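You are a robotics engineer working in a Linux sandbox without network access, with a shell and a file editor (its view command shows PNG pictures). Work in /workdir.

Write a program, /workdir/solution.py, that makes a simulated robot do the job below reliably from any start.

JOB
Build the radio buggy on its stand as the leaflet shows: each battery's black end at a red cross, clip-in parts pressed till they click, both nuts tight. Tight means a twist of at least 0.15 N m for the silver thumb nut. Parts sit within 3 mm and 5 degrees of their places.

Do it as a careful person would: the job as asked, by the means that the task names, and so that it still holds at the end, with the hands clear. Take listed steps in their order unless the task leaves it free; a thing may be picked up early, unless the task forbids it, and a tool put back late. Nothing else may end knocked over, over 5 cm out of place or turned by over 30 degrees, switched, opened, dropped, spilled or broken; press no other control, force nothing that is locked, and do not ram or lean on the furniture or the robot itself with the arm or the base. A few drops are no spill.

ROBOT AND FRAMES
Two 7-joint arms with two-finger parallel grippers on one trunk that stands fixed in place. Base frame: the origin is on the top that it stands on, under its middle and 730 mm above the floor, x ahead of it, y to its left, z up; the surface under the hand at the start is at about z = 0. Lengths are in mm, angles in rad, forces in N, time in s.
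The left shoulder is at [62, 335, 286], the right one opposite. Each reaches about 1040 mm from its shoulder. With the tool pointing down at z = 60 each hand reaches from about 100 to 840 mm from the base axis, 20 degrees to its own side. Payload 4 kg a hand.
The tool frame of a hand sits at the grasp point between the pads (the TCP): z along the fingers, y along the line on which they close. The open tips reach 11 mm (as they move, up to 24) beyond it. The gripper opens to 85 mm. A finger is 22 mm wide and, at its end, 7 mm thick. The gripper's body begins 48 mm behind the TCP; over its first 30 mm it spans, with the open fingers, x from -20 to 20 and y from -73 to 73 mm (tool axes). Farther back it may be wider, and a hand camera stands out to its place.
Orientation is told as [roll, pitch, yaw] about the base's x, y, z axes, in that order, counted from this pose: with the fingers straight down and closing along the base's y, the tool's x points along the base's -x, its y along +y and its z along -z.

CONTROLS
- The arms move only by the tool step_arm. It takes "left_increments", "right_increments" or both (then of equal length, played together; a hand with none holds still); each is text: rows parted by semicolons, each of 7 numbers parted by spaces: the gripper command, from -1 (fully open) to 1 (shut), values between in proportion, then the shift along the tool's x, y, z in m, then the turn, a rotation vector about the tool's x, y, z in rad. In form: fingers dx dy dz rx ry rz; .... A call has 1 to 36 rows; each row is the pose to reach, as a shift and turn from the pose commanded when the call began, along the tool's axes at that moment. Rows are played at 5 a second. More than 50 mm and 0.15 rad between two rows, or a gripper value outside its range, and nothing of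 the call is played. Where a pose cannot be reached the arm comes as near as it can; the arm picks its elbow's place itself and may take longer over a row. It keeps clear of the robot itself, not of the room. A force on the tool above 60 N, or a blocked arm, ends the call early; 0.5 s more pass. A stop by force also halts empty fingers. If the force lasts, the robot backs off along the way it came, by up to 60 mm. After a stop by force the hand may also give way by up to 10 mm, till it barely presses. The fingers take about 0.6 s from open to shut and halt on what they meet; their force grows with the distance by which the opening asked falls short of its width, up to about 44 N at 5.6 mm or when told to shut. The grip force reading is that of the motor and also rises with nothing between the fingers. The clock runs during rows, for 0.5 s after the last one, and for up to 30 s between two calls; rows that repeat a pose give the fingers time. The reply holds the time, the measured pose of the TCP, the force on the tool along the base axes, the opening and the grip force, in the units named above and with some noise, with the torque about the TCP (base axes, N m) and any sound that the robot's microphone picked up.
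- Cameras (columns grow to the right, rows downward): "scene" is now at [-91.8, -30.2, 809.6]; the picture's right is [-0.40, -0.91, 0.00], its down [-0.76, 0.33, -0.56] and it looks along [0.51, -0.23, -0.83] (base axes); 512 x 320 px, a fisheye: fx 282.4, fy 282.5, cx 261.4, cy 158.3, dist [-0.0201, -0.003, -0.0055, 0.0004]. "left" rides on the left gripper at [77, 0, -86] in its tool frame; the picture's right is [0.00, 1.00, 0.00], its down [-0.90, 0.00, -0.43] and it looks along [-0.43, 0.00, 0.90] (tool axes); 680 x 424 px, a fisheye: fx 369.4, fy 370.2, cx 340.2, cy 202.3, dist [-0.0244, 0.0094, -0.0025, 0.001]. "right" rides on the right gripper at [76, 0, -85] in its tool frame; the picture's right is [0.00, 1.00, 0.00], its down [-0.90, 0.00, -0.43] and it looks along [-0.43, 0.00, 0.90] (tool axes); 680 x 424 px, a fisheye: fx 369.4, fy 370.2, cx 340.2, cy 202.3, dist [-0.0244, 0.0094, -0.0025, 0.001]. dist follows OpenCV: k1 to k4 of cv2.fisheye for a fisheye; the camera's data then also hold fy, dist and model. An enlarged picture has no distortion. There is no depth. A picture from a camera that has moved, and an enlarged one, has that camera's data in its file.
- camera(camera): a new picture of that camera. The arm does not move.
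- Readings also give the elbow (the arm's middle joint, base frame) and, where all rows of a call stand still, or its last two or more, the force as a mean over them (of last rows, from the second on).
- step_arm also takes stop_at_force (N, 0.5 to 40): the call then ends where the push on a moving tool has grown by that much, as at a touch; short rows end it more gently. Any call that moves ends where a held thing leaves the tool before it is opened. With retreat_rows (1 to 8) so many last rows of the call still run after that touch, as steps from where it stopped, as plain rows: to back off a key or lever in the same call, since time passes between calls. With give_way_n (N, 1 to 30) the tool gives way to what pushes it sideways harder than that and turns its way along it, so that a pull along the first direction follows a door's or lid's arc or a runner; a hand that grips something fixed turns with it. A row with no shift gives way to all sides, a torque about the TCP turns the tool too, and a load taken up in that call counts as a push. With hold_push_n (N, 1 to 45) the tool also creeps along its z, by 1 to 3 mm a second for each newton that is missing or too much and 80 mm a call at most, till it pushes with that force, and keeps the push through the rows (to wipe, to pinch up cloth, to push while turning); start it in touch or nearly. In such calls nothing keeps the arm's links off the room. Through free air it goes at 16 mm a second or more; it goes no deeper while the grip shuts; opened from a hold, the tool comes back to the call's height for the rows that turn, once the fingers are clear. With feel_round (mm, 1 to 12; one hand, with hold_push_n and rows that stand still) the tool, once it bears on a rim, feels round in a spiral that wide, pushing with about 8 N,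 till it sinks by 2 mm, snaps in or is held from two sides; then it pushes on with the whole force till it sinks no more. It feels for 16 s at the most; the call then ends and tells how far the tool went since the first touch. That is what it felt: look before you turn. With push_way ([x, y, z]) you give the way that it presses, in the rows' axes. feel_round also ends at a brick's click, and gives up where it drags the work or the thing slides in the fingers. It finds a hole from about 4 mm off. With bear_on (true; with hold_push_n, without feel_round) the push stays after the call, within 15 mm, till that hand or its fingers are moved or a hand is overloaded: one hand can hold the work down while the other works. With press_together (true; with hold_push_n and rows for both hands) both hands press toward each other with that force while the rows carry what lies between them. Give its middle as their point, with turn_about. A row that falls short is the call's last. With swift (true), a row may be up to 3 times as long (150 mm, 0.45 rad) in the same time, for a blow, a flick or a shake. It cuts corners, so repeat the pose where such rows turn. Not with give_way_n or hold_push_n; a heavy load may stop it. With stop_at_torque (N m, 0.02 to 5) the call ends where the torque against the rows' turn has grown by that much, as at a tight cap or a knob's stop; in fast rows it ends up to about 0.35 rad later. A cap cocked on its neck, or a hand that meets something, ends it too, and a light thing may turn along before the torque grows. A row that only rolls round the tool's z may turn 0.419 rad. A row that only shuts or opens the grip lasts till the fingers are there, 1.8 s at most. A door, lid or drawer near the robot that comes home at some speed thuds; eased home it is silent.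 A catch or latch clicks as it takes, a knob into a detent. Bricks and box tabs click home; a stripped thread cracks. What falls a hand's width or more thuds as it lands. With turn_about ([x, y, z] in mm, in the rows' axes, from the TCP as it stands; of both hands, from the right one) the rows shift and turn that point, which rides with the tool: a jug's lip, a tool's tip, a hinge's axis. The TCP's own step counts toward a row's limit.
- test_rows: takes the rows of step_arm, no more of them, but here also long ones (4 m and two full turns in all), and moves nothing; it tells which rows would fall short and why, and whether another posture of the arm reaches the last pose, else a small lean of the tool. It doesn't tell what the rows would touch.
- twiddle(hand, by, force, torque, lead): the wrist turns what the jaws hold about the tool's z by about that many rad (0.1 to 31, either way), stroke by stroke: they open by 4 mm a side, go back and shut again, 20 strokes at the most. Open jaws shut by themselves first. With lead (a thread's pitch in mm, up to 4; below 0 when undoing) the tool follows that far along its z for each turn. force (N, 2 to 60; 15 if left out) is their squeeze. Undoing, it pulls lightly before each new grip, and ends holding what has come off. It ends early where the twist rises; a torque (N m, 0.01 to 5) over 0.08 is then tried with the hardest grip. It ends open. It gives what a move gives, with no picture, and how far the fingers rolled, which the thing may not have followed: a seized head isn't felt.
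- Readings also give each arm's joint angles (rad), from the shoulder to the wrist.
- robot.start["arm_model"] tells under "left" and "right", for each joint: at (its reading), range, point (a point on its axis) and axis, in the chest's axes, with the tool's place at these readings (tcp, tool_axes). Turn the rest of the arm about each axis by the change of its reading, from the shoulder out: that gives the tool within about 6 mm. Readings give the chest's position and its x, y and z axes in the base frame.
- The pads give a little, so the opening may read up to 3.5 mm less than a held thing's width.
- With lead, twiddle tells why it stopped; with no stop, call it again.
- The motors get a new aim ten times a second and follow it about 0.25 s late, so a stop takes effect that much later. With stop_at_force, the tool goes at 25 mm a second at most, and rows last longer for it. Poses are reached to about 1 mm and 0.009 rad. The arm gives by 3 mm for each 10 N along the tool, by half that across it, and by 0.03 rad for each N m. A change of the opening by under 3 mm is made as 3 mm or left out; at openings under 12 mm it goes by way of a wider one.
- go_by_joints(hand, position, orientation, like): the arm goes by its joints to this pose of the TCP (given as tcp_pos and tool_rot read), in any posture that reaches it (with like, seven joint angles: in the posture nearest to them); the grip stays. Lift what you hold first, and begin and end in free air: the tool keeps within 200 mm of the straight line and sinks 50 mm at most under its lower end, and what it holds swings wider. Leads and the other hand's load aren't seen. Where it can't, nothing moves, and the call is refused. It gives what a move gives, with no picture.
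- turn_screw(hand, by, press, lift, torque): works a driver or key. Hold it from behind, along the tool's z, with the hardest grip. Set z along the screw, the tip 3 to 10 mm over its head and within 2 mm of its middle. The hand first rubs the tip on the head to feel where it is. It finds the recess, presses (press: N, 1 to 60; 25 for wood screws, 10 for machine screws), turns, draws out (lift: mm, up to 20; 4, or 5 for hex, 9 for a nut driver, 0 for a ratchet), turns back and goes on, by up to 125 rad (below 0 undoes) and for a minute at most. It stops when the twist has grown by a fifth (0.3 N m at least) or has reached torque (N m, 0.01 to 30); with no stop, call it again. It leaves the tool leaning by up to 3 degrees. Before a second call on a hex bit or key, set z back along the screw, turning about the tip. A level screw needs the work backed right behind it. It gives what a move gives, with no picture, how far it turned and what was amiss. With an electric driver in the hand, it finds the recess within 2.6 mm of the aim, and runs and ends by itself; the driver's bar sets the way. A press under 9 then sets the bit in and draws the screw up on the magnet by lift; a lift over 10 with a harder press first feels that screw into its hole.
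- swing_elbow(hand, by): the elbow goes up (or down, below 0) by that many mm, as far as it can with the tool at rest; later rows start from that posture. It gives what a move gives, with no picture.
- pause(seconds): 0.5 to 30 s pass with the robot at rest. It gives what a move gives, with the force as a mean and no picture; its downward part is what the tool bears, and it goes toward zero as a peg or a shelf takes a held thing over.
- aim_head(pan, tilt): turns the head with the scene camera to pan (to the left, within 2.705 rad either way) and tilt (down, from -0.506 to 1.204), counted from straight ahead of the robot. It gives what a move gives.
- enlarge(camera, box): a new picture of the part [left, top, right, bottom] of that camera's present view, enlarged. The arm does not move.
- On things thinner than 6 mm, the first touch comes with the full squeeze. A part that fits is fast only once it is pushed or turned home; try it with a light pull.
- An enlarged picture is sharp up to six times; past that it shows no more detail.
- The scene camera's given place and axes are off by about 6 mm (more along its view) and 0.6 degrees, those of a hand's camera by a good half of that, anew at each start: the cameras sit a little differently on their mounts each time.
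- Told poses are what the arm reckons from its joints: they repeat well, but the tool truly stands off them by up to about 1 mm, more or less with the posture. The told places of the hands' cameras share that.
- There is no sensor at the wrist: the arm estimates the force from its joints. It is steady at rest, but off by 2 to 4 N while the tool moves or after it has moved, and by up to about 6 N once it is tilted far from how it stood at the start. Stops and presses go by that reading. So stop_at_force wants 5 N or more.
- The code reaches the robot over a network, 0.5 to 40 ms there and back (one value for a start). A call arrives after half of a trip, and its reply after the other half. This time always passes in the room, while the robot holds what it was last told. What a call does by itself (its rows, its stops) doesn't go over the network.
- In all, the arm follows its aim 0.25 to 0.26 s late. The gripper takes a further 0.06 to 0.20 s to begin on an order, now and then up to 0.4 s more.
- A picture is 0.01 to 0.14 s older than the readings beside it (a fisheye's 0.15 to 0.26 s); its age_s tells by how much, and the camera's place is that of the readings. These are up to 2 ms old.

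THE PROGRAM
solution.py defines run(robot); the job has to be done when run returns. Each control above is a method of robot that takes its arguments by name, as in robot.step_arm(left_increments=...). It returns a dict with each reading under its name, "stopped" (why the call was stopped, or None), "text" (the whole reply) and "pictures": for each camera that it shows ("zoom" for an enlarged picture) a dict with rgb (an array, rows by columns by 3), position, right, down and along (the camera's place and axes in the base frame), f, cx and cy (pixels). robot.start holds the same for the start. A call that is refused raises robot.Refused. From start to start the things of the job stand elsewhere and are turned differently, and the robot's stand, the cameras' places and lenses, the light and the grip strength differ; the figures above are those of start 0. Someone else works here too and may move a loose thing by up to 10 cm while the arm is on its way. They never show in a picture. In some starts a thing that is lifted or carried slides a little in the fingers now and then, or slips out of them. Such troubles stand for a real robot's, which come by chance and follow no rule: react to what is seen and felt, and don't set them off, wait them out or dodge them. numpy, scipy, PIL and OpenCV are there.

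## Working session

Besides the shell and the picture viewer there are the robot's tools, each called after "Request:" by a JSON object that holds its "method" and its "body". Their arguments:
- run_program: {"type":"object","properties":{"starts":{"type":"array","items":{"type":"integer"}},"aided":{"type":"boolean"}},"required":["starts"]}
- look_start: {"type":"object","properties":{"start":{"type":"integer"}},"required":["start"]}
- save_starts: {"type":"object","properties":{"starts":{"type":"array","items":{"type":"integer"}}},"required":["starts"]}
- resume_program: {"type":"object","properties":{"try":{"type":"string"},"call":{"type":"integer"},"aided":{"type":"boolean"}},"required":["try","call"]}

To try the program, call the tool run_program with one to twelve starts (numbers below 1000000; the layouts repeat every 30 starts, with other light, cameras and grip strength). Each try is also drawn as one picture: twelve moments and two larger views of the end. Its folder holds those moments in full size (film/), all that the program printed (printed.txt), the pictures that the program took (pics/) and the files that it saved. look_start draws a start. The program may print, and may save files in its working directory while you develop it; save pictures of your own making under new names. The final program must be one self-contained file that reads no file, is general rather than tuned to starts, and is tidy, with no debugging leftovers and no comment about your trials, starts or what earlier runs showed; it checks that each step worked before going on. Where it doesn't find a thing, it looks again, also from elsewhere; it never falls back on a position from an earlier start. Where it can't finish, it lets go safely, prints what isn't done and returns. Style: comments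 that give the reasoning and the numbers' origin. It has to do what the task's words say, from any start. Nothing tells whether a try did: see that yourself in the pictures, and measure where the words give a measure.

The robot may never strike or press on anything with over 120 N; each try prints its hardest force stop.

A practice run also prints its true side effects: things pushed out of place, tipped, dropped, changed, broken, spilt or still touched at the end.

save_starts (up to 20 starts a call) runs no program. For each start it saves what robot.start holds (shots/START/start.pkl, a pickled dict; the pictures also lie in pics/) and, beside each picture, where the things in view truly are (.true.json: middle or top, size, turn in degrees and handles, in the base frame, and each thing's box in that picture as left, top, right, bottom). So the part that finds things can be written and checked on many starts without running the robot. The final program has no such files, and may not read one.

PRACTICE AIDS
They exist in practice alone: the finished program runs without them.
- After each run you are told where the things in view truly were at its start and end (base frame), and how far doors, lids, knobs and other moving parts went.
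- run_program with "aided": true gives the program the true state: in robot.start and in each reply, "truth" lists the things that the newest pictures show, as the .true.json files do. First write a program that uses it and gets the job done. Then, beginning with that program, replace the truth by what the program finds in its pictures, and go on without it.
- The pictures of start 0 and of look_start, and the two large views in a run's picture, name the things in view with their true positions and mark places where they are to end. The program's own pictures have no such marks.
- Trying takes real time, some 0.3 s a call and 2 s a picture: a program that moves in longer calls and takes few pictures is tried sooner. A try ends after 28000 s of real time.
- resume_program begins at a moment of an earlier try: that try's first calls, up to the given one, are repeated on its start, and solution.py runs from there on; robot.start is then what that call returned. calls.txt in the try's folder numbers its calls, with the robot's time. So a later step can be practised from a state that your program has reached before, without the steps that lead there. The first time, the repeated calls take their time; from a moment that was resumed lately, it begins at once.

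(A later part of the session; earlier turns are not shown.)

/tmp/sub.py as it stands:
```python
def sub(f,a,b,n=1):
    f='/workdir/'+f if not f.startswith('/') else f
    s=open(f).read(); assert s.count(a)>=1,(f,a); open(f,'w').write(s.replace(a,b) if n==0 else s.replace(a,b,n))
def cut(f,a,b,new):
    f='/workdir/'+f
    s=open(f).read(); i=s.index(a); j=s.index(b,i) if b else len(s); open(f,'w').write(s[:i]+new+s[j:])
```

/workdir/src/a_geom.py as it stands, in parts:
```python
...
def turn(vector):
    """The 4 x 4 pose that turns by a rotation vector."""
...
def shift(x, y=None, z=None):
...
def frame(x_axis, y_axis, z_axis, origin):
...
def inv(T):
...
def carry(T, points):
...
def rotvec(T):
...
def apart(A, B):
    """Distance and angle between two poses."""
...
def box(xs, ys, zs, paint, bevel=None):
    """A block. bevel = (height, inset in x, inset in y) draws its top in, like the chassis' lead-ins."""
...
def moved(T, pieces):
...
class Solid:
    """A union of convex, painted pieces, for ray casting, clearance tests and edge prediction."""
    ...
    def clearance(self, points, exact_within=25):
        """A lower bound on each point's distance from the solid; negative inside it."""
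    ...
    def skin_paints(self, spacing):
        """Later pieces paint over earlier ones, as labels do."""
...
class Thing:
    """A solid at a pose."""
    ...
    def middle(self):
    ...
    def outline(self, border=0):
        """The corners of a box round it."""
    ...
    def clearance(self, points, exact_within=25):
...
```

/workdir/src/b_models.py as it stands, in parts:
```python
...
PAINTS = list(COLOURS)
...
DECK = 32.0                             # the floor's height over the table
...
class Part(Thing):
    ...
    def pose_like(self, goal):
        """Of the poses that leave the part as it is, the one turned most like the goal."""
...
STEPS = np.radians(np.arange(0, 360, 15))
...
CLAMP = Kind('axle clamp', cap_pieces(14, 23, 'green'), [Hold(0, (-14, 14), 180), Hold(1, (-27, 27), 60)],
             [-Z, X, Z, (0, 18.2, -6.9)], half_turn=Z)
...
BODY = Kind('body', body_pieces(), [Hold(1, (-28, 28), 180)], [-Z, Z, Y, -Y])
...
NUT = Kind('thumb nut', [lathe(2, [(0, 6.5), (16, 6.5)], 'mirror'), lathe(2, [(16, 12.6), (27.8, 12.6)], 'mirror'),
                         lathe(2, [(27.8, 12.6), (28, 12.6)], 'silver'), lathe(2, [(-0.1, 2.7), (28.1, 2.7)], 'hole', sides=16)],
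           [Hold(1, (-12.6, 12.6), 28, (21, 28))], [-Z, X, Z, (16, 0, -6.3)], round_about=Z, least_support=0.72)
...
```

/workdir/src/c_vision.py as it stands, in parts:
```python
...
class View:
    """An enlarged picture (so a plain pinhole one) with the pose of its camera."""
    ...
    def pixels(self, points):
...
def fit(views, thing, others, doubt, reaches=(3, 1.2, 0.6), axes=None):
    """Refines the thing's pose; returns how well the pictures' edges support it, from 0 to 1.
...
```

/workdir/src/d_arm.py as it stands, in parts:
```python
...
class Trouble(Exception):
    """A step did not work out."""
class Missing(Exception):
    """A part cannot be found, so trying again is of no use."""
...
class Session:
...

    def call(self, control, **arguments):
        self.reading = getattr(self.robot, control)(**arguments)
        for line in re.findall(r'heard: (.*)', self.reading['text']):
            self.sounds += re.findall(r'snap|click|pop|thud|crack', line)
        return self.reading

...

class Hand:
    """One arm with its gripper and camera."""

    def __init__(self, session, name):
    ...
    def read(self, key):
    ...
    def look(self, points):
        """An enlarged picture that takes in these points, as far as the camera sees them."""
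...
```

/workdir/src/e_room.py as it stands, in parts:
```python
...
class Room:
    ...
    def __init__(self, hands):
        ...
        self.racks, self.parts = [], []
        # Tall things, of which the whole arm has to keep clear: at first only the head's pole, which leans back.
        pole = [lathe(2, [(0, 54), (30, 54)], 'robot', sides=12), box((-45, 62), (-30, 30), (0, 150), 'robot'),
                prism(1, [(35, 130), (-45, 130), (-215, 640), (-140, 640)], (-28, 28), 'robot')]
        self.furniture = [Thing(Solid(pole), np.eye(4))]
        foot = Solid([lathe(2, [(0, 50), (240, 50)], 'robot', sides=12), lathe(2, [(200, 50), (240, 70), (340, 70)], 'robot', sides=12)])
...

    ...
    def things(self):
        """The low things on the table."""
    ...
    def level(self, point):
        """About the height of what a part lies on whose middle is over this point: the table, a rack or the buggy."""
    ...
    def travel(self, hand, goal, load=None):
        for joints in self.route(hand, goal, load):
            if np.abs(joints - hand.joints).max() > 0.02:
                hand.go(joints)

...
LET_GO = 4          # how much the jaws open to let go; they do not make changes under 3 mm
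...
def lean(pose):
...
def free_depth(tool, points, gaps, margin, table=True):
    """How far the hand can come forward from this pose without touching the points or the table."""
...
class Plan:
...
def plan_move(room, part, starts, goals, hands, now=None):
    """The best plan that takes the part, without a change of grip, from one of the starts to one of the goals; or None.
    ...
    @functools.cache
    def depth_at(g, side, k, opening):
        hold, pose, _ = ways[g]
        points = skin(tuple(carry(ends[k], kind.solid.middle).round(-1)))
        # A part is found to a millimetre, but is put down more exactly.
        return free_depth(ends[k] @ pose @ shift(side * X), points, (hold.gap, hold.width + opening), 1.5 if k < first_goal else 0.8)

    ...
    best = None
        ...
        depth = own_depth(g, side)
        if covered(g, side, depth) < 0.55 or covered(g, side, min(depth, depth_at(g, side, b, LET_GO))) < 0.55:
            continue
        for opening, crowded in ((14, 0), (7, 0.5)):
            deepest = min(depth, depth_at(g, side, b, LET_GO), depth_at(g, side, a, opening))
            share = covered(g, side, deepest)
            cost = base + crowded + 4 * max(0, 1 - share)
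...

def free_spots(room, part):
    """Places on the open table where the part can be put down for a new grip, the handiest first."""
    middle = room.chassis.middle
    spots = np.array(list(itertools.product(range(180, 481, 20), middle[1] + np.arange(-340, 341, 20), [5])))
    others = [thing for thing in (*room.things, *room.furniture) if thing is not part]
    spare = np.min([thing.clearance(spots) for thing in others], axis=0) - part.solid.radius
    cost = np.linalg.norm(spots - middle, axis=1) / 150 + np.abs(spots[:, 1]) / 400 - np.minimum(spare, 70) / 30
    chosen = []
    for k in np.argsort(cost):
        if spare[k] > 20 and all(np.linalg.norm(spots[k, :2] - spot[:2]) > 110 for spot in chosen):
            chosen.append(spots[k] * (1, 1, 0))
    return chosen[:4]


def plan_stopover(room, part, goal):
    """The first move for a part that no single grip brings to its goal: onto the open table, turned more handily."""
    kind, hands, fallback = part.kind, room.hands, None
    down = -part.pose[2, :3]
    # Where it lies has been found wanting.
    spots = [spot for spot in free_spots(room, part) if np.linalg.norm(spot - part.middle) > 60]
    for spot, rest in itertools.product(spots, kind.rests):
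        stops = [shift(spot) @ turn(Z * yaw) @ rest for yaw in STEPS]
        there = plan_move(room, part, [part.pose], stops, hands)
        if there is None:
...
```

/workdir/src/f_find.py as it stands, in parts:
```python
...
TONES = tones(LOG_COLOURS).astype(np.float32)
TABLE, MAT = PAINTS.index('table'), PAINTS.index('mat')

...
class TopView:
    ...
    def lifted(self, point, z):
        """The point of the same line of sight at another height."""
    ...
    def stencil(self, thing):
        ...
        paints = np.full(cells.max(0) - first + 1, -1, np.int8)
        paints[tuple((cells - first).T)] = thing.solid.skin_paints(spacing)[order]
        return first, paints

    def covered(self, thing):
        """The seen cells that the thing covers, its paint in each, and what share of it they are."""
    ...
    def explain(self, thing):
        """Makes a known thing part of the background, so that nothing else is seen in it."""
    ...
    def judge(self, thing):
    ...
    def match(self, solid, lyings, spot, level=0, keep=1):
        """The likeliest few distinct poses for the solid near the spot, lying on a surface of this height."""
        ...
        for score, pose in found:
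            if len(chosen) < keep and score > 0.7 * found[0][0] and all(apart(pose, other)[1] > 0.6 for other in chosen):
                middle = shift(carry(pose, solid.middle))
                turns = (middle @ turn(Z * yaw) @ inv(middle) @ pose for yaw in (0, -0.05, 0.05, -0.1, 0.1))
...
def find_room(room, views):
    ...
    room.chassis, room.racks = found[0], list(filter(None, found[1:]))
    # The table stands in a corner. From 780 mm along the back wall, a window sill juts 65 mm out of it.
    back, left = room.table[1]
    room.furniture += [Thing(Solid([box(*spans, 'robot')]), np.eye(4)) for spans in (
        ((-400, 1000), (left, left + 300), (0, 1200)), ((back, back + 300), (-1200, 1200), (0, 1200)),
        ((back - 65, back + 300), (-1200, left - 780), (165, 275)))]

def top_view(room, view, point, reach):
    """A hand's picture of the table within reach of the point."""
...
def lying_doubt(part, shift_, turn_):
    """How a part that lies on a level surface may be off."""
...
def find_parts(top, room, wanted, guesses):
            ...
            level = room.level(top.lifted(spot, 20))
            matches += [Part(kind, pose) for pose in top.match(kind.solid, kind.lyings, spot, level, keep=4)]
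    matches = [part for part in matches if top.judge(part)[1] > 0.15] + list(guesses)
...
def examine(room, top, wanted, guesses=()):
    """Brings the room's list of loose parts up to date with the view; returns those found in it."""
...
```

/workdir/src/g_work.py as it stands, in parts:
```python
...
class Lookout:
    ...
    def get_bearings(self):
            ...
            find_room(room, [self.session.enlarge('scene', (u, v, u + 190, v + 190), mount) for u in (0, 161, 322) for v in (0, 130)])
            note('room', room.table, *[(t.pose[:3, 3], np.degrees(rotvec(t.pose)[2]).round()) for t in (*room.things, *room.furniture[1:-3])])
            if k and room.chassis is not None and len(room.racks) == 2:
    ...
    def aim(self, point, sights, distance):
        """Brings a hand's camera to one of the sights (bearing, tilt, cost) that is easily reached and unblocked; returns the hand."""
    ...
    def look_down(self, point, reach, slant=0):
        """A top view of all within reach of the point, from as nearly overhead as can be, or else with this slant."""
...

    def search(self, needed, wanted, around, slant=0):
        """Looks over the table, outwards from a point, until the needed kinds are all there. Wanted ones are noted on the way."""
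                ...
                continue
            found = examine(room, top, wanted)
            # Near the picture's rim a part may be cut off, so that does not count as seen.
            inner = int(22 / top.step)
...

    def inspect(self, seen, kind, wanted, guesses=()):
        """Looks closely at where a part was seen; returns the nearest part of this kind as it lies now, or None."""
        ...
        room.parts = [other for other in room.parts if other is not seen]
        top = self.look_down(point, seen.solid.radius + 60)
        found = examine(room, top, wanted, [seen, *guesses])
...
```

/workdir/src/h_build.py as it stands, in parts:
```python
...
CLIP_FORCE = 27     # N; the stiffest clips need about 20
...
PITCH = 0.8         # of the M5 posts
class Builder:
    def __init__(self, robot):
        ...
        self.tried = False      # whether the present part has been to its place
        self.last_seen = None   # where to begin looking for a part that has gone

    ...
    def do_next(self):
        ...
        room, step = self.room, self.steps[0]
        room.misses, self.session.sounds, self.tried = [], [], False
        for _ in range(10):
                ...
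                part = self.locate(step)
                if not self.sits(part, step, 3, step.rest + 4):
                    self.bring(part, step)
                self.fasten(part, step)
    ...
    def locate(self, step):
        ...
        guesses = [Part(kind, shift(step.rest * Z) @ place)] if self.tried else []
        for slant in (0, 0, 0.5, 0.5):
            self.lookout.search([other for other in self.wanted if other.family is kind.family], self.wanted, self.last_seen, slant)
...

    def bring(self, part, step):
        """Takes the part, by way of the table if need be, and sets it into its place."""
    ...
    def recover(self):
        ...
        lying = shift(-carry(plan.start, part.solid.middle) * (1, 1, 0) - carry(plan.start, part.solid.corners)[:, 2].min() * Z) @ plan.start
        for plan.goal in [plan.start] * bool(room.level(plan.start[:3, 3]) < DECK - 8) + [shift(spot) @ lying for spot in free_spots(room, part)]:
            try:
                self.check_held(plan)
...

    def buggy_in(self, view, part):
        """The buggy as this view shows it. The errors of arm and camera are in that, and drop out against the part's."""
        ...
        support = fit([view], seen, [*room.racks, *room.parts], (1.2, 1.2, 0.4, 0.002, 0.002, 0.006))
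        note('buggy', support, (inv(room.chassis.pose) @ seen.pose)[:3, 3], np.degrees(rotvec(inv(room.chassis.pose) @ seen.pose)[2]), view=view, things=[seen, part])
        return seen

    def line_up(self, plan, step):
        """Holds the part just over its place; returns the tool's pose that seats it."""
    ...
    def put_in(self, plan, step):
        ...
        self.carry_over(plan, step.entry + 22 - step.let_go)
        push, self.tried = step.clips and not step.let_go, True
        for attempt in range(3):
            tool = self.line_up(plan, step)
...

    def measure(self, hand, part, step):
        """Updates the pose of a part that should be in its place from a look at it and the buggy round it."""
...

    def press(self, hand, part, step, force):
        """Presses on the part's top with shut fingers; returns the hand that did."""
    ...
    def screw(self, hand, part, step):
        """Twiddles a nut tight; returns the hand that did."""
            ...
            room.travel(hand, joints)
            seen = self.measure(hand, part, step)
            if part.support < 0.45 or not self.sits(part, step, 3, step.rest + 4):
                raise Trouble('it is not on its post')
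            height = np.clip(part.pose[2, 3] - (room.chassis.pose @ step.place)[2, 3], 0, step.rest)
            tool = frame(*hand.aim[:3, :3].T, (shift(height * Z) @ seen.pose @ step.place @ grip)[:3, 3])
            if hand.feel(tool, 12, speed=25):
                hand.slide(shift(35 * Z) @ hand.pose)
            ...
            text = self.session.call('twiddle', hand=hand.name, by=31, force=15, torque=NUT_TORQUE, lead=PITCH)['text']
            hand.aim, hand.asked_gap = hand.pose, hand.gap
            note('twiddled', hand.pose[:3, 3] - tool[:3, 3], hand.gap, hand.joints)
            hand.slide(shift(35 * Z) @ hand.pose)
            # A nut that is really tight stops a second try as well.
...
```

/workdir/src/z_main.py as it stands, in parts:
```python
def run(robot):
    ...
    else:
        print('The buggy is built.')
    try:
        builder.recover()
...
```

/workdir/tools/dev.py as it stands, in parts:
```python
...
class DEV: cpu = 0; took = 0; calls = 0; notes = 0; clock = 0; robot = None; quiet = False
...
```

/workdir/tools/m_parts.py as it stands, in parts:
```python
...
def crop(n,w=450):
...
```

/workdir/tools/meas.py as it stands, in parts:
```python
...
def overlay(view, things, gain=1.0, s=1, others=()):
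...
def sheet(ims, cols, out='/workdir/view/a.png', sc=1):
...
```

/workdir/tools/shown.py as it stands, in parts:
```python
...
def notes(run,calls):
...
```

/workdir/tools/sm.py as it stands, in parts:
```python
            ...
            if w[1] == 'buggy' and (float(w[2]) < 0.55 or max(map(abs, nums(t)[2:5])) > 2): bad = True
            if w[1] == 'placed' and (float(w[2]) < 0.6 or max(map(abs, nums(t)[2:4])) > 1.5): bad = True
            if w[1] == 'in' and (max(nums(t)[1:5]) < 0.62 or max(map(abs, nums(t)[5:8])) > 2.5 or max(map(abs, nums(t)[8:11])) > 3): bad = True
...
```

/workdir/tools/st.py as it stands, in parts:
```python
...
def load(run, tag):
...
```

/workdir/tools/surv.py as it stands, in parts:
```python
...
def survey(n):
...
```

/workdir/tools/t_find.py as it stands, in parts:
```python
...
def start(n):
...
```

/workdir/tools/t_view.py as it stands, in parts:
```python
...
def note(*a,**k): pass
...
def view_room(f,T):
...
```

```bash
cd /workdir && cat > /tmp/e2.py <<'EOF'
exec(open('/tmp/sub.py').read())
H='src/h_build.py'
cut(H,"    def measure(self, hand, part, step):","    def press(self",'''    def check_place(self, hand, part, step):
        """Makes sure that the part stands in its place; returns its pose as this hand sees it."""
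        room = self.room
        height = 0 if self.clicked else max(0, step.rest - self.turned * PITCH / (2 * np.pi))
        place = shift(height * Z) @ step.place
        part.pose = room.chassis.pose @ place
        view = hand.look(part.outline(20))
        # One view mixes up height and sideways shift. So buggy and part are first fitted as one,
        # and the part counts as out of place only if it fits clearly better elsewhere.
        seen = self.buggy_in(view, part, moved(place, part.solid.pieces))
        others = [seen, *(thing for thing in room.things[1:] if thing is not part)]
        there, elsewhere = (Thing(part.solid, seen.pose @ place) for _ in range(2))
        support = fit([view], there, others, (0.4, 0.4, 0.8, 0.01, 0.01, 0.01), (1.5, 1, 0.6))
        rival = fit([view], elsewhere, others, (3, 3, 2, 0.06, 0.06, 0.06), (6, 3, 1.5, 0.6))
        note('placed', support, (inv(seen.pose) @ there.pose - place)[:3, 3], rival, height, view=view, things=[there])
        if support < max(0.55, rival - 0.2):
            raise Trouble('it is not in its place')
        return there.pose

    def fasten(self, part, step):
        """Presses or screws home a part that has been set in its place, and checks it."""
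        hand = min(self.hands, key=lambda hand: np.linalg.norm(hand.pose[:3, 3] - part.middle))
        if step.kind is NUT:
            hand = self.screw(hand, part, step)
        for force in (CLIP_FORCE, 40, 40):
            if step.clips and not self.clicked:
                self.check_place(hand, part, step)
                hand = self.press(hand, part, step, force)
        self.check_place(hand, part, step)
        # Pulling at it to find out would lift the chassis off its stand.
        if step.clips and not self.clicked:
            self.doubts.append(f'the {step.kind.name} is pressed into its place, but no click was heard')

''')
cut(H,"    def buggy_in(self","    def line_up",'''    def buggy_in(self, view, part, pieces=()):
        """The buggy as this view shows it. The errors of arm and camera are in that, and drop out against the part's.

        pieces: those of the part, where it counts as a piece of the buggy.
        """
        room = self.room
        seen = Thing(Solid([*room.chassis.solid.pieces, *pieces]), room.chassis.pose)
        others = [thing for thing in room.things[1:] if not (pieces and thing is part)]
        # The arm is off by a millimetre or so, and the chassis can turn by half a degree in its stand.
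        support = fit([view], seen, others, (1.2, 1.2, 0.4, 0.002, 0.002, 0.01))  #DEV
        fit([view], seen, others, (1.2, 1.2, 0.4, 0.002, 0.002, 0.01))  #FINAL
        note('buggy', support, (inv(room.chassis.pose) @ seen.pose)[:3, 3], np.degrees(rotvec(inv(room.chassis.pose) @ seen.pose)[2]), view=view, things=[seen, part])
        return Thing(room.chassis.solid, seen.pose)

''')
sub(H,"""        support = fit([view], seen, others, (1.2, 1.2, 0.4, 0.002, 0.002, 0.01))  #DEV
        fit([view], seen, others, (1.2, 1.2, 0.4, 0.002, 0.002, 0.01))  #FINAL
""","""        support = fit([view], seen, others, (1.2, 1.2, 0.4, 0.002, 0.002, 0.01))
""")
sub(H,"""things=[seen, part])
        return Thing(room.chassis.solid, seen.pose)""","""things=[seen, part])
        return Thing(room.chassis.solid, seen.pose if support > 0.4 else room.chassis.pose)""")
sub(H,"""            seen = self.measure(hand, part, step)
            if part.support < 0.45 or not self.sits(part, step, 3, step.rest + 4):
                raise Trouble('it is not on its post')
            height = np.clip(part.pose[2, 3] - (room.chassis.pose @ step.place)[2, 3], 0, step.rest)
            tool = frame(*hand.aim[:3, :3].T, (shift(height * Z) @ seen.pose @ step.place @ grip)[:3, 3])
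""","""            tool = frame(*hand.aim[:3, :3].T, (self.check_place(hand, part, step) @ grip)[:3, 3])
""")
sub(H,"""            hand.aim, hand.asked_gap = hand.pose, hand.gap
""","""            hand.aim, hand.asked_gap = hand.pose, hand.gap
            self.turned += sum(map(float, re.findall(r'fingers rolled: ([\\d.]+)', text)))
""")
sub(H,"""        self.last_seen = None   # where""","""        self.turned = 0.0       # how far it has been screwed down since
        self.doubts = []        # what could not be made sure of
        self.last_seen = None   # where""")
sub(H,"room.misses, self.session.sounds, self.tried = [], [], False","room.misses, self.session.sounds, self.tried, self.turned = [], [], False, 0.0")
sub(H,"        push, self.tried = step.clips and not step.let_go, True\n","        push, self.tried, self.turned = step.clips and not step.let_go, True, 0.0\n")
sub(H,"if not self.sits(part, step, 3, step.rest + 4):\n                    self.bring","if not self.sits(part, step):\n                    self.bring")
cut(H,"        for slant in (0, 0, 0.5, 0.5):","    def bring(self",'''        family = [other for other in dict.fromkeys(self.wanted) if other.family is kind.family]
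        # The lamp's glare may hide a part from one side, so the looks change their slant.
        for slant in (0, 0.3, 0.55, 0, 0.55):
            self.lookout.search(family, self.wanted, self.last_seen, slant, guesses)
            known = [part for part in room.parts if part.kind.family is kind.family]
            for part in sorted(known, key=lambda part: (part.kind is not kind, np.linalg.norm(part.middle - place[:3, 3]))):
                self.last_seen = part.middle
                part = self.lookout.inspect(part, kind, self.wanted, slant, guesses)
                if part is not None:
                    return part
        raise Missing(f'the {kind.name} is nowhere to be seen')

    def sits(self, part, step):
        """Whether the part is so near its place that it only has to be fastened."""
        place = self.room.chassis.pose @ step.place
        pose = part.pose_like(place)
        off = (pose - place)[:3, 3]
        return np.linalg.norm(off[:2]) < 3 and abs(off[2]) < step.rest + 4 and apart(pose, place)[1] < 0.1 + 0.025 * step.rest

''')
G='src/g_work.py'
sub(G,"def search(self, needed, wanted, around, slant=0):","def search(self, needed, wanted, around, slant=0, guesses=()):")
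sub(G,"found = examine(room, top, wanted)\n","found = examine(room, top, wanted, guesses)\n")
sub(G,"def inspect(self, seen, kind, wanted, guesses=()):","def inspect(self, seen, kind, wanted, slant=0, guesses=()):")
sub(G,"top = self.look_down(point, seen.solid.radius + 60)","top = self.look_down(point, seen.solid.radius + 60, slant)")
F='src/f_find.py'
sub(F,"""        paints[tuple((cells - first).T)] = thing.solid.skin_paints(spacing)[order]
""","""        paints[tuple((cells - first).T)] = thing.solid.skin_paints(spacing)[order]
        if abs(thing.pose[2, 2]) < 0.7:     # a mirror that faces up shows the ceiling, not the table
            paints[paints == MIRROR] = SILVER
""")
sub(F,"TABLE, MAT = PAINTS.index('table'), PAINTS.index('mat')","TABLE, MAT, MIRROR, SILVER = map(PAINTS.index, ('table', 'mat', 'mirror', 'silver'))")
D='src/d_arm.py'
cut(D,"    def call(self, control, **arguments):","class Hand:",'''    def heard(self, reply):
        for line in re.findall(r'heard: (.*)', reply.get('text', '')):
            self.sounds += re.findall(r'snap|pop', line)
        return reply

    def call(self, control, **arguments):
        self.reading = self.heard(getattr(self.robot, control)(**arguments))
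        return self.reading

    def enlarge(self, camera, box_, mount=None):
        reply = self.heard(self.robot.enlarge(camera=camera, box=[int(round(v)) for v in box_]))
        return View(reply['pictures']['zoom'], mount)


''')
E='src/e_room.py'
sub(E,"""        # Tall things, of which the whole arm has to keep clear: at first only the head's pole, which leans back.
""","""        # Tall things, of which the whole arm has to keep clear: at first only the head on its pole, which leans back.
""")
sub(E,"(-28, 28), 'robot')]\n        self.furniture","(-28, 28), 'robot'),\n                box((-600, -125), (-110, 110), (620, 1000), 'robot')]\n        self.furniture")
sub(F,"""        ((back - 65, back + 300), (-1200, left - 780), (165, 275)))]""","""        ((back - 65, back + 300), (-1200, left - 780), (165, 275)), ((-800, -450), (-1200, 1200), (0, 1200)))]""")
sub(F,"a window sill juts 65 mm out of it.\n","a window sill juts 65 mm out of it.\n    # What is far behind the robot has not been seen, so that counts as a wall too.\n")
sub(G,"room.furniture[1:-3]","room.furniture[1:-4]")
# margins at the goal
sub(E,"def depth_at(g, side, k, opening):","def depth_at(g, side, k, opening, margin):")
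sub(E,"""        # A part is found to a millimetre, but is put down more exactly.
        return free_depth(ends[k] @ pose @ shift(side * X), points, (hold.gap, hold.width + opening), 1.5 if k < first_goal else 0.8)""",
"""        return free_depth(ends[k] @ pose @ shift(side * X), points, (hold.gap, hold.width + opening), margin)""")
sub(E,"min(depth, depth_at(g, side, b, LET_GO))) < 0.55","min(depth, depth_at(g, side, b, LET_GO, 0.8))) < 0.55")
sub(E,"""        for opening, crowded in ((14, 0), (7, 0.5)):
            deepest = min(depth, depth_at(g, side, b, LET_GO), depth_at(g, side, a, opening))
""","""        # A part is found to a millimetre or so, and sits about that far off in the fingers.
        for opening, margin, crowded in ((14, 2.2, 0), (14, 0.8, 0.3), (7, 0.8, 0.8)):
            deepest = min(depth, depth_at(g, side, b, LET_GO, margin), depth_at(g, side, a, opening, 1.5))
""")
cut(E,"def free_spots(room, part):","def plan_stopover",'''def free_spots(room, part):
    """Places on the open table where the part can be put down for a new grip, the handiest first."""
    middle, (near, far) = room.chassis.middle, room.table
    spots = np.array(list(itertools.product(range(160, 561, 20), np.arange(max(near[1], middle[1] - 420), far[1] - 100, 20), [5])))
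    others = [thing for thing in (*room.things, *room.furniture, *room.feet) if thing is not part]
    spare = np.min([thing.clearance(spots) for thing in others], axis=0) - part.solid.radius
    cost = np.linalg.norm(spots - middle, axis=1) / 150 + np.abs(spots[:, 1]) / 400 - np.minimum(spare, 70) / 30
    chosen = []
    for k in np.argsort(cost):
        if spare[k] > 20 - part.solid.radius / 2 and all(np.linalg.norm(spots[k, :2] - spot[:2]) > 110 for spot in chosen):
            chosen.append(spots[k] * (1, 1, 0))
    return chosen[:5]


def has_room(room, part, pose):
    """Whether the part would lie clear of all else in this pose."""
    skin = carry(pose, part.solid.skin(8))
    return all(thing.clearance(skin).min() > 15 for thing in (*room.things, *room.furniture, *room.feet) if thing is not part)


''')
sub(E,"""        stops = [shift(spot) @ turn(Z * yaw) @ rest for yaw in STEPS]
""","""        stops = [stop for yaw in STEPS for stop in [shift(spot) @ turn(Z * yaw) @ rest] if has_room(room, part, stop)]
""")
sub(H,"""        for plan.goal in [plan.start] * bool(room.level(plan.start[:3, 3]) < DECK - 8) + [shift(spot) @ lying for spot in free_spots(room, part)]:
""","""        spots = [shift(spot) @ lying for spot in free_spots(room, part)]
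        for plan.goal in [plan.start] * bool(room.level(plan.start[:3, 3]) < DECK - 8) + [spot for spot in spots if has_room(room, part, spot)]:
""")
sub(E,"if np.abs(joints - hand.joints).max() > 0.02:","if np.abs(joints - hand.joints).max() > 0.02 and hand.off(joints):") if 0 else None
sub('src/z_main.py',"        print('The buggy is built.')\n","        print('The buggy is built.', *builder.doubts, sep='\\n')\n")
EOF
python3 /tmp/e2.py && tools/mk.sh && cat > /tmp/t1.py <<'EOF'
exec(open('/workdir/tools/st.py').read())
b=load('034_start17',10); room=b.room
body=[p for p in room.parts if p.kind is BODY][0]
print(free_spots(room,body))
t=time.time(); p=plan_stopover(room,body,room.chassis.pose@b.steps[0].place); print(p.hand.name,p.cost,p.goal[:3,3],lean(p.start@p.grip), time.time()-t)
b=load('034_start17',4); room=b.room
c=[p for p in room.parts if p.kind is CLAMP][0]
t=time.time(); p=plan_move(room,c,[c.pose],[room.chassis.pose@b.steps[0].place],b.hands); print(p.cost,p.grip[:3,3],time.time()-t)
EOF
OMP_NUM_THREADS=1 python3 /tmp/t1.py; OMP_NUM_THREADS=1 python3 tools/t_view.py 034_start10 694 780 874 dbg | cut -c1-150 | grep -v "^$" | grep -v -E "^(motor|battery|rear|front|gear|axle|radio|receiver|body|bumper|wing|aerial)" | head -40
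```

```text
[array([180.  , 109.96,   0.  ]), array([500.  , 149.96,   0.  ]), array([260.  , 289.96,   0.  ]), array([500.  , 269.96,   0.  ]), array([380.  , 289.96,   0.  ])]
right 0.7971079907569716 [171.   109.96  12.  ] 0.26183803706738007 14.5932035446167
0.7347612733612484 [ 0. 18. 35.] 4.18825364112854
thumb nut s209 q3.65 v1.00 r0.01 E0.68 [ 494. -387.   14.]
thumb nut s110 q2.87 v0.92 r0.33 E0.33 [ 368. -516.   14.]
thumb nut s22 q1.24 v1.00 r0.25 E0.61 [ 358. -243.   14.]
0694  MISSING [('receiver', 1.0), ('bumper', 1.0), ('thumb nut', 1.0)]
thumb nut s422 q0.69 v1.00 r0.41 E0.30 [ 361. -544.   13.]
thumb nut s420 q0.70 v1.00 r0.44 E0.39 [ 370. -542.   11.]
thumb nut s414 q0.77 v1.00 r0.45 E0.24 [ 363. -536.   11.]
thumb nut s356 q0.81 v1.00 r0.44 E0.40 [ 369. -532.   14.]
thumb nut s305 q0.51 v1.00 r0.00 E0.63 [ 486. -388.   13.]
thumb nut s204 q0.37 v1.00 r0.06 E0.69 [ 493. -391.   13.]
thumb nut s235 q0.43 v1.00 r0.04 E0.54 [ 490. -383.   13.]
thumb nut s223 q5.44 v1.00 r0.08 E0.46 [ 492. -387.   14.]
thumb nut s58 q1.37 v0.83 r0.00 E0.26 [ 625. -400.   14.]
thumb nut s35 q0.82 v1.00 r0.07 E0.60 [ 358. -246.   14.]
0780  MISSING [('receiver', 1.0), ('bumper', 1.0), ('thumb nut', 1.0)]
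thumb nut s668 q0.94 v1.00 r0.73 E0.33 [ 364. -524.   13.]
thumb nut s705 q0.99 v1.00 r0.75 E0.22 [ 365. -537.   13.]
thumb nut s656 q0.98 v1.00 r0.81 E0.30 [ 367. -527.   13.]
thumb nut s678 q0.96 v1.00 r0.73 E0.30 [ 368. -537.   11.]
thumb nut s542 q0.67 v1.00 r0.00 E0.85 [ 487. -386.   11.]
thumb nut s482 q0.85 v1.00 r0.04 E0.67 [ 482. -381.   14.]
thumb nut s464 q0.58 v1.00 r0.02 E0.57 [ 497. -390.   11.]
thumb nut s402 q0.54 v1.00 r0.07 E0.56 [ 493. -381.   13.]
thumb nut s51 q4.89 v0.42 r0.00 E0.07 [ 605. -570.   14.]
thumb nut s54 q0.93 v0.92 r0.00 E0.06 [ 594. -564.   14.]
thumb nut s41 q24.43 v0.32 r0.00 E0.24 [ 608. -412.   14.]
thumb nut s34 q0.97 v0.67 r0.00 E0.20 [ 600. -413.   14.]
thumb nut s21 q0.47 v0.87 r0.00 E0.10 [ 596. -448.   14.]
thumb nut s10 q0.31 v0.48 r0.00 E0.05 [ 604. -516.   14.]
thumb nut s542 q0.67 v1.00 r0.00 E0.85 [ 487. -386.   11.]
0874  thumb nut e1 a69 s542 q0.67 v1.0 r0.00 E0.85; MISSING [('receiver', 1.0), ('bumper', 1.0)]
034_start10 3 views 7.6 s each
```

```bash
cd /workdir && cat > /tmp/t3.py <<'EOF'
import sys
sys.argv=['x']
exec(open('/workdir/tools/t_view.py').read())
T=survey(10)[2]
fs=notes('034_start10',[874,780,694]); ims=[]
for f in fs:
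    d,v,room=view_room(f,T); top=top_view(room,v,*d['top'])
    if f is fs[0]: nut=examine(room,top,[NUT])[0]; print(nut.pose)
    for t in room.things: top.explain(t)
    p=Part(NUT,nut.pose); print(fit([v],p,room.things[:3],lying_doubt(p,2,0.05),(3,1.5,0.8)),p.middle,top.judge(p))
    c=v.pixels(p.middle).astype(int); crop=lambda im: cv2.resize(np.pad(im,((60,60),(60,60),(0,0)))[c[1]:c[1]+120,c[0]:c[0]+120],None,fx=4,fy=4,interpolation=cv2.INTER_CUBIC)
    ims+= [crop(overlay(v,[],others=room.things[:3])), crop(overlay(v,[p],others=room.things[:3]))]
    spot=top.lifted(p.middle,0)
    for pose in top.match(NUT.solid,NUT.lyings,spot,0,keep=8):
        q=Part(NUT,pose); print('   ',q.middle,pose[:3,2],np.round(top.judge(q),2),round(fit([v],q,room.things[:3],lying_doubt(p,2,0.05),(3,1.5,0.8)),2))
sheet([ims[i] for i in (0,2,4,1,3,5)],3)
EOF
OMP_NUM_THREADS=1 python3 /tmp/t3.py
```

```text
[[   0.36   -0.06    0.93  473.87]
 [   0.02    1.      0.06 -387.09]
 [  -0.93    0.      0.36    6.17]
 [   0.      0.      0.      1.  ]]
0.8477399510893217 [ 486.79 -386.27   11.37] (np.float64(202.19469345092776), np.float32(0.250464), np.float64(1.0), np.float64(0.0))
    [ 489.41 -387.57   11.2 ] [0.89 0.29 0.37] [215.48   0.28   1.     0.  ] 0.85
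    [ 483.47 -381.73   14.1 ] [0. 0. 1.] [187.01   0.33   1.     0.  ] 0.67
    [ 494.51 -383.39   12.65] [-0.41 -0.91  0.  ] [176.13   0.25   1.     0.01] 0.58
0.8204185449188753 [ 488.58 -387.24   11.25] (np.float64(286.87422500610353), np.float32(0.47125506), np.float64(1.0), np.float64(0.0))
    [ 485.88 -388.47   12.65] [0.99 0.16 0.  ] [297.46   0.5    1.     0.  ] 0.64
    [ 492.13 -389.72   12.65] [-0.5   0.87  0.  ] [262.37   0.46   1.     0.02] 0.66
    [ 490.88 -384.72   12.65] [-0.46 -0.89  0.  ] [258.46   0.46   1.     0.01] 0.55
    [ 490.66 -387.2    14.1 ] [ 0. -0. -1.] [230.75   5.17   1.     0.05] 0.46
    [ 488.17 -387.2    14.1 ] [0. 0. 1.] [225.69   0.42   1.     0.  ] 0.51
0.875261361156626 [ 488.14 -385.28   11.34] (np.float64(-131.55543464660647), np.float32(-0.1693873), np.float64(1.0), np.float64(0.04081632653061224))
    [ 491.73 -385.87   14.1 ] [ 0. -0. -1.] [218.69   4.87   1.     0.08] 0.63
```

View /workdir/view/a.png

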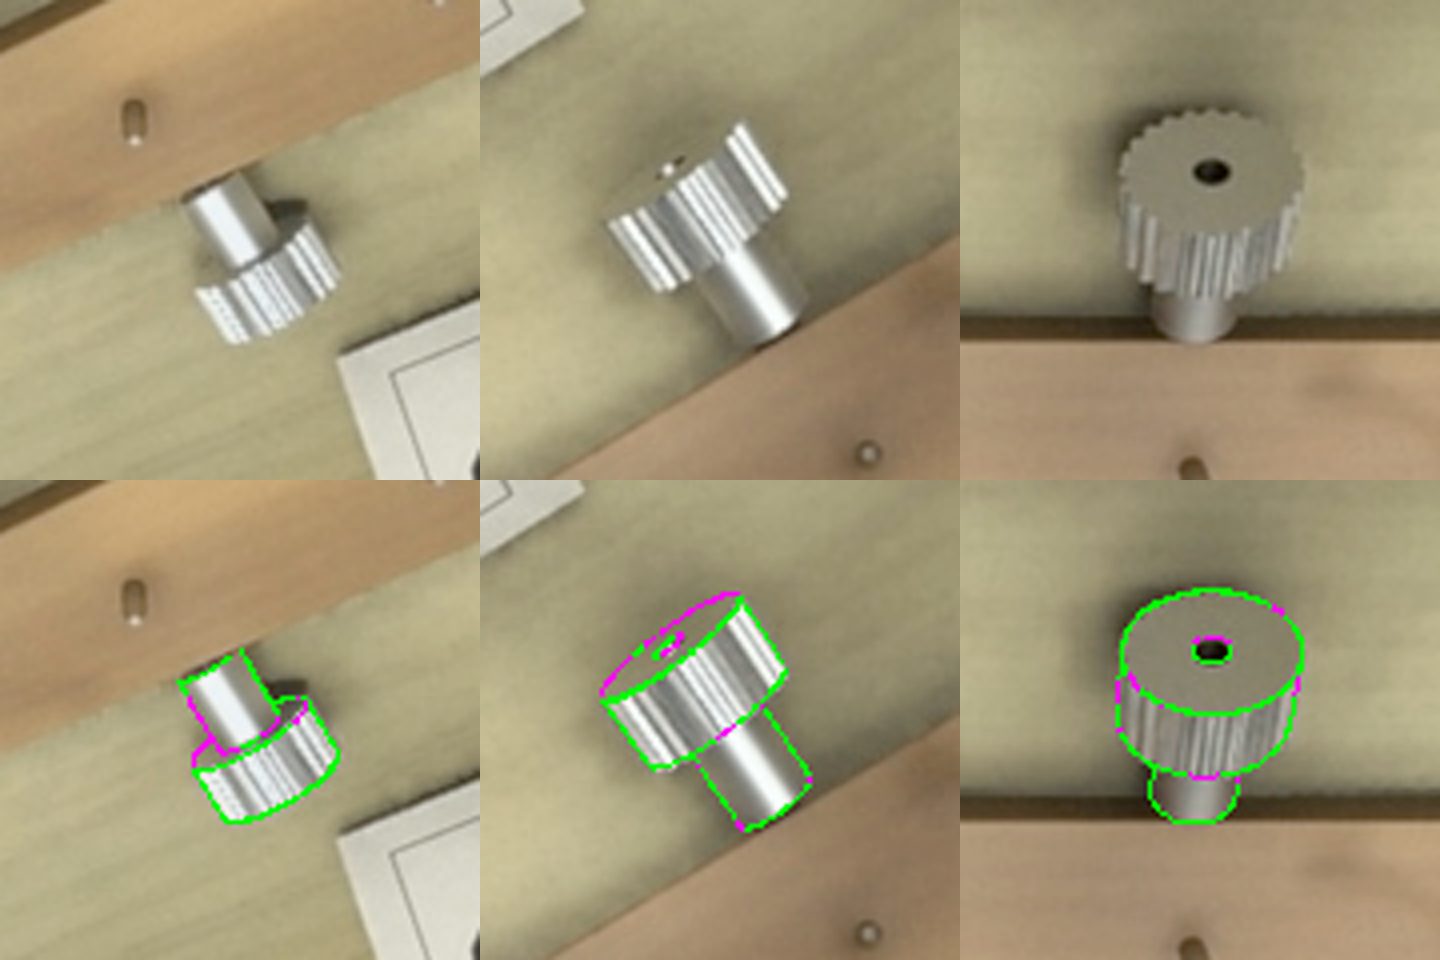

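```bash
cd /workdir && cat > /tmp/e3.py <<'EOF'
exec(open('/tmp/sub.py').read())
F='src/f_find.py'
sub(F,"""        if abs(thing.pose[2, 2]) < 0.7:     # a mirror that faces up shows the ceiling, not the table
            paints[paints == MIRROR] = SILVER
""","""        if abs(thing.pose[2, 2]) < 0.7:     # on its side, a nut mirrors the ceiling in its rim and the table in its face
            paints = np.select([paints == MIRROR, paints == SILVER], [SILVER, MIRROR], paints)
""")
sub(F,"""            if len(chosen) < keep and score > 0.7 * found[0][0] and all(apart(pose, other)[1] > 0.6 for other in chosen):
""","""            new = all(apart(pose, other)[1] > 0.6 or pose[2, :3] @ other[2, :3] < 0.98 for other in chosen)
            if len(chosen) < keep and score > 0.7 * found[0][0] and new:
""")
sub(F,"spot, level, keep=4)","spot, level, keep=5)")
EOF
python3 /tmp/e3.py; OMP_NUM_THREADS=1 python3 /tmp/t3.py
```

```text
[[   0.36   -0.06    0.93  473.88]
 [   0.02    1.      0.06 -387.11]
 [  -0.93    0.      0.36    6.16]
 [   0.      0.      0.      1.  ]]
0.8481361738880034 [ 486.8  -386.28   11.35] (np.float64(199.00384368896485), np.float32(0.26092434), np.float64(1.0), np.float64(0.0))
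    [ 492.02 -384.64   12.65] [-0.63  0.77  0.  ] [269.07   0.52   1.     0.  ] 0.42
    [ 494.41 -387.57   11.2 ] [-0.59 -0.72  0.37] [251.74   0.46   1.     0.01] 0.6
    [ 489.41 -386.32   11.2 ] [0.92 0.15 0.37] [240.6    0.31   1.     0.  ] 0.85
    [ 493.27 -385.88   12.65] [-0.58 -0.81  0.  ] [211.03   0.33   1.     0.01] 0.6
    [ 483.47 -381.73   14.1 ] [0. 0. 1.] [187.01   0.33   1.     0.  ] 0.67
0.8204208475861166 [ 488.58 -387.24   11.24] (np.float64(384.3260780334473), np.float32(0.7900218), np.float64(1.0), np.float64(0.0))
    [ 489.85 -388.5    11.2 ] [-0.42 -0.83  0.37] [364.37   0.83   1.     0.01] 0.48
    [ 488.59 -387.25   11.2 ] [0.92 0.15 0.37] [377.72   0.78   1.     0.  ] 0.82
    [ 489.85 -385.99   11.2 ] [-0.54  0.76  0.37] [353.58   0.84   1.     0.02] 0.5
    [ 487.13 -388.47   12.65] [0.99 0.16 0.  ] [327.85   0.58   1.     0.  ] 0.63
    [ 490.88 -388.47   12.65] [-0.54  0.84  0.  ] [314.23   0.61   1.     0.01] 0.75
    [ 490.88 -384.72   12.65] [-0.46 -0.89  0.  ] [298.5    0.57   1.     0.01] 0.56
0.8751338282970137 [ 488.14 -385.28   11.32] (np.float64(182.9774676513672), np.float32(0.53393644), np.float64(1.0), np.float64(0.04081632653061224))
    [ 491.73 -385.87   14.1 ] [ 0. -0. -1.] [218.69   4.87   1.     0.08] 0.63
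    [ 489.34 -386.56   11.2 ] [0.92 0.15 0.37] [196.73   0.61   1.     0.07] 0.87
```

```bash
cd /workdir && sed -i "s/if w\[1\] == 'placed' and (float(w\[2\]) < 0.6 or/if w[1] == 'placed' and (float(w[2]) < 0.68 or nums(t)[5] - float(w[2]) > 0.13 or/" tools/sm.py && tools/mk.sh tools/main_dev.py
```

```text
(no output)
```

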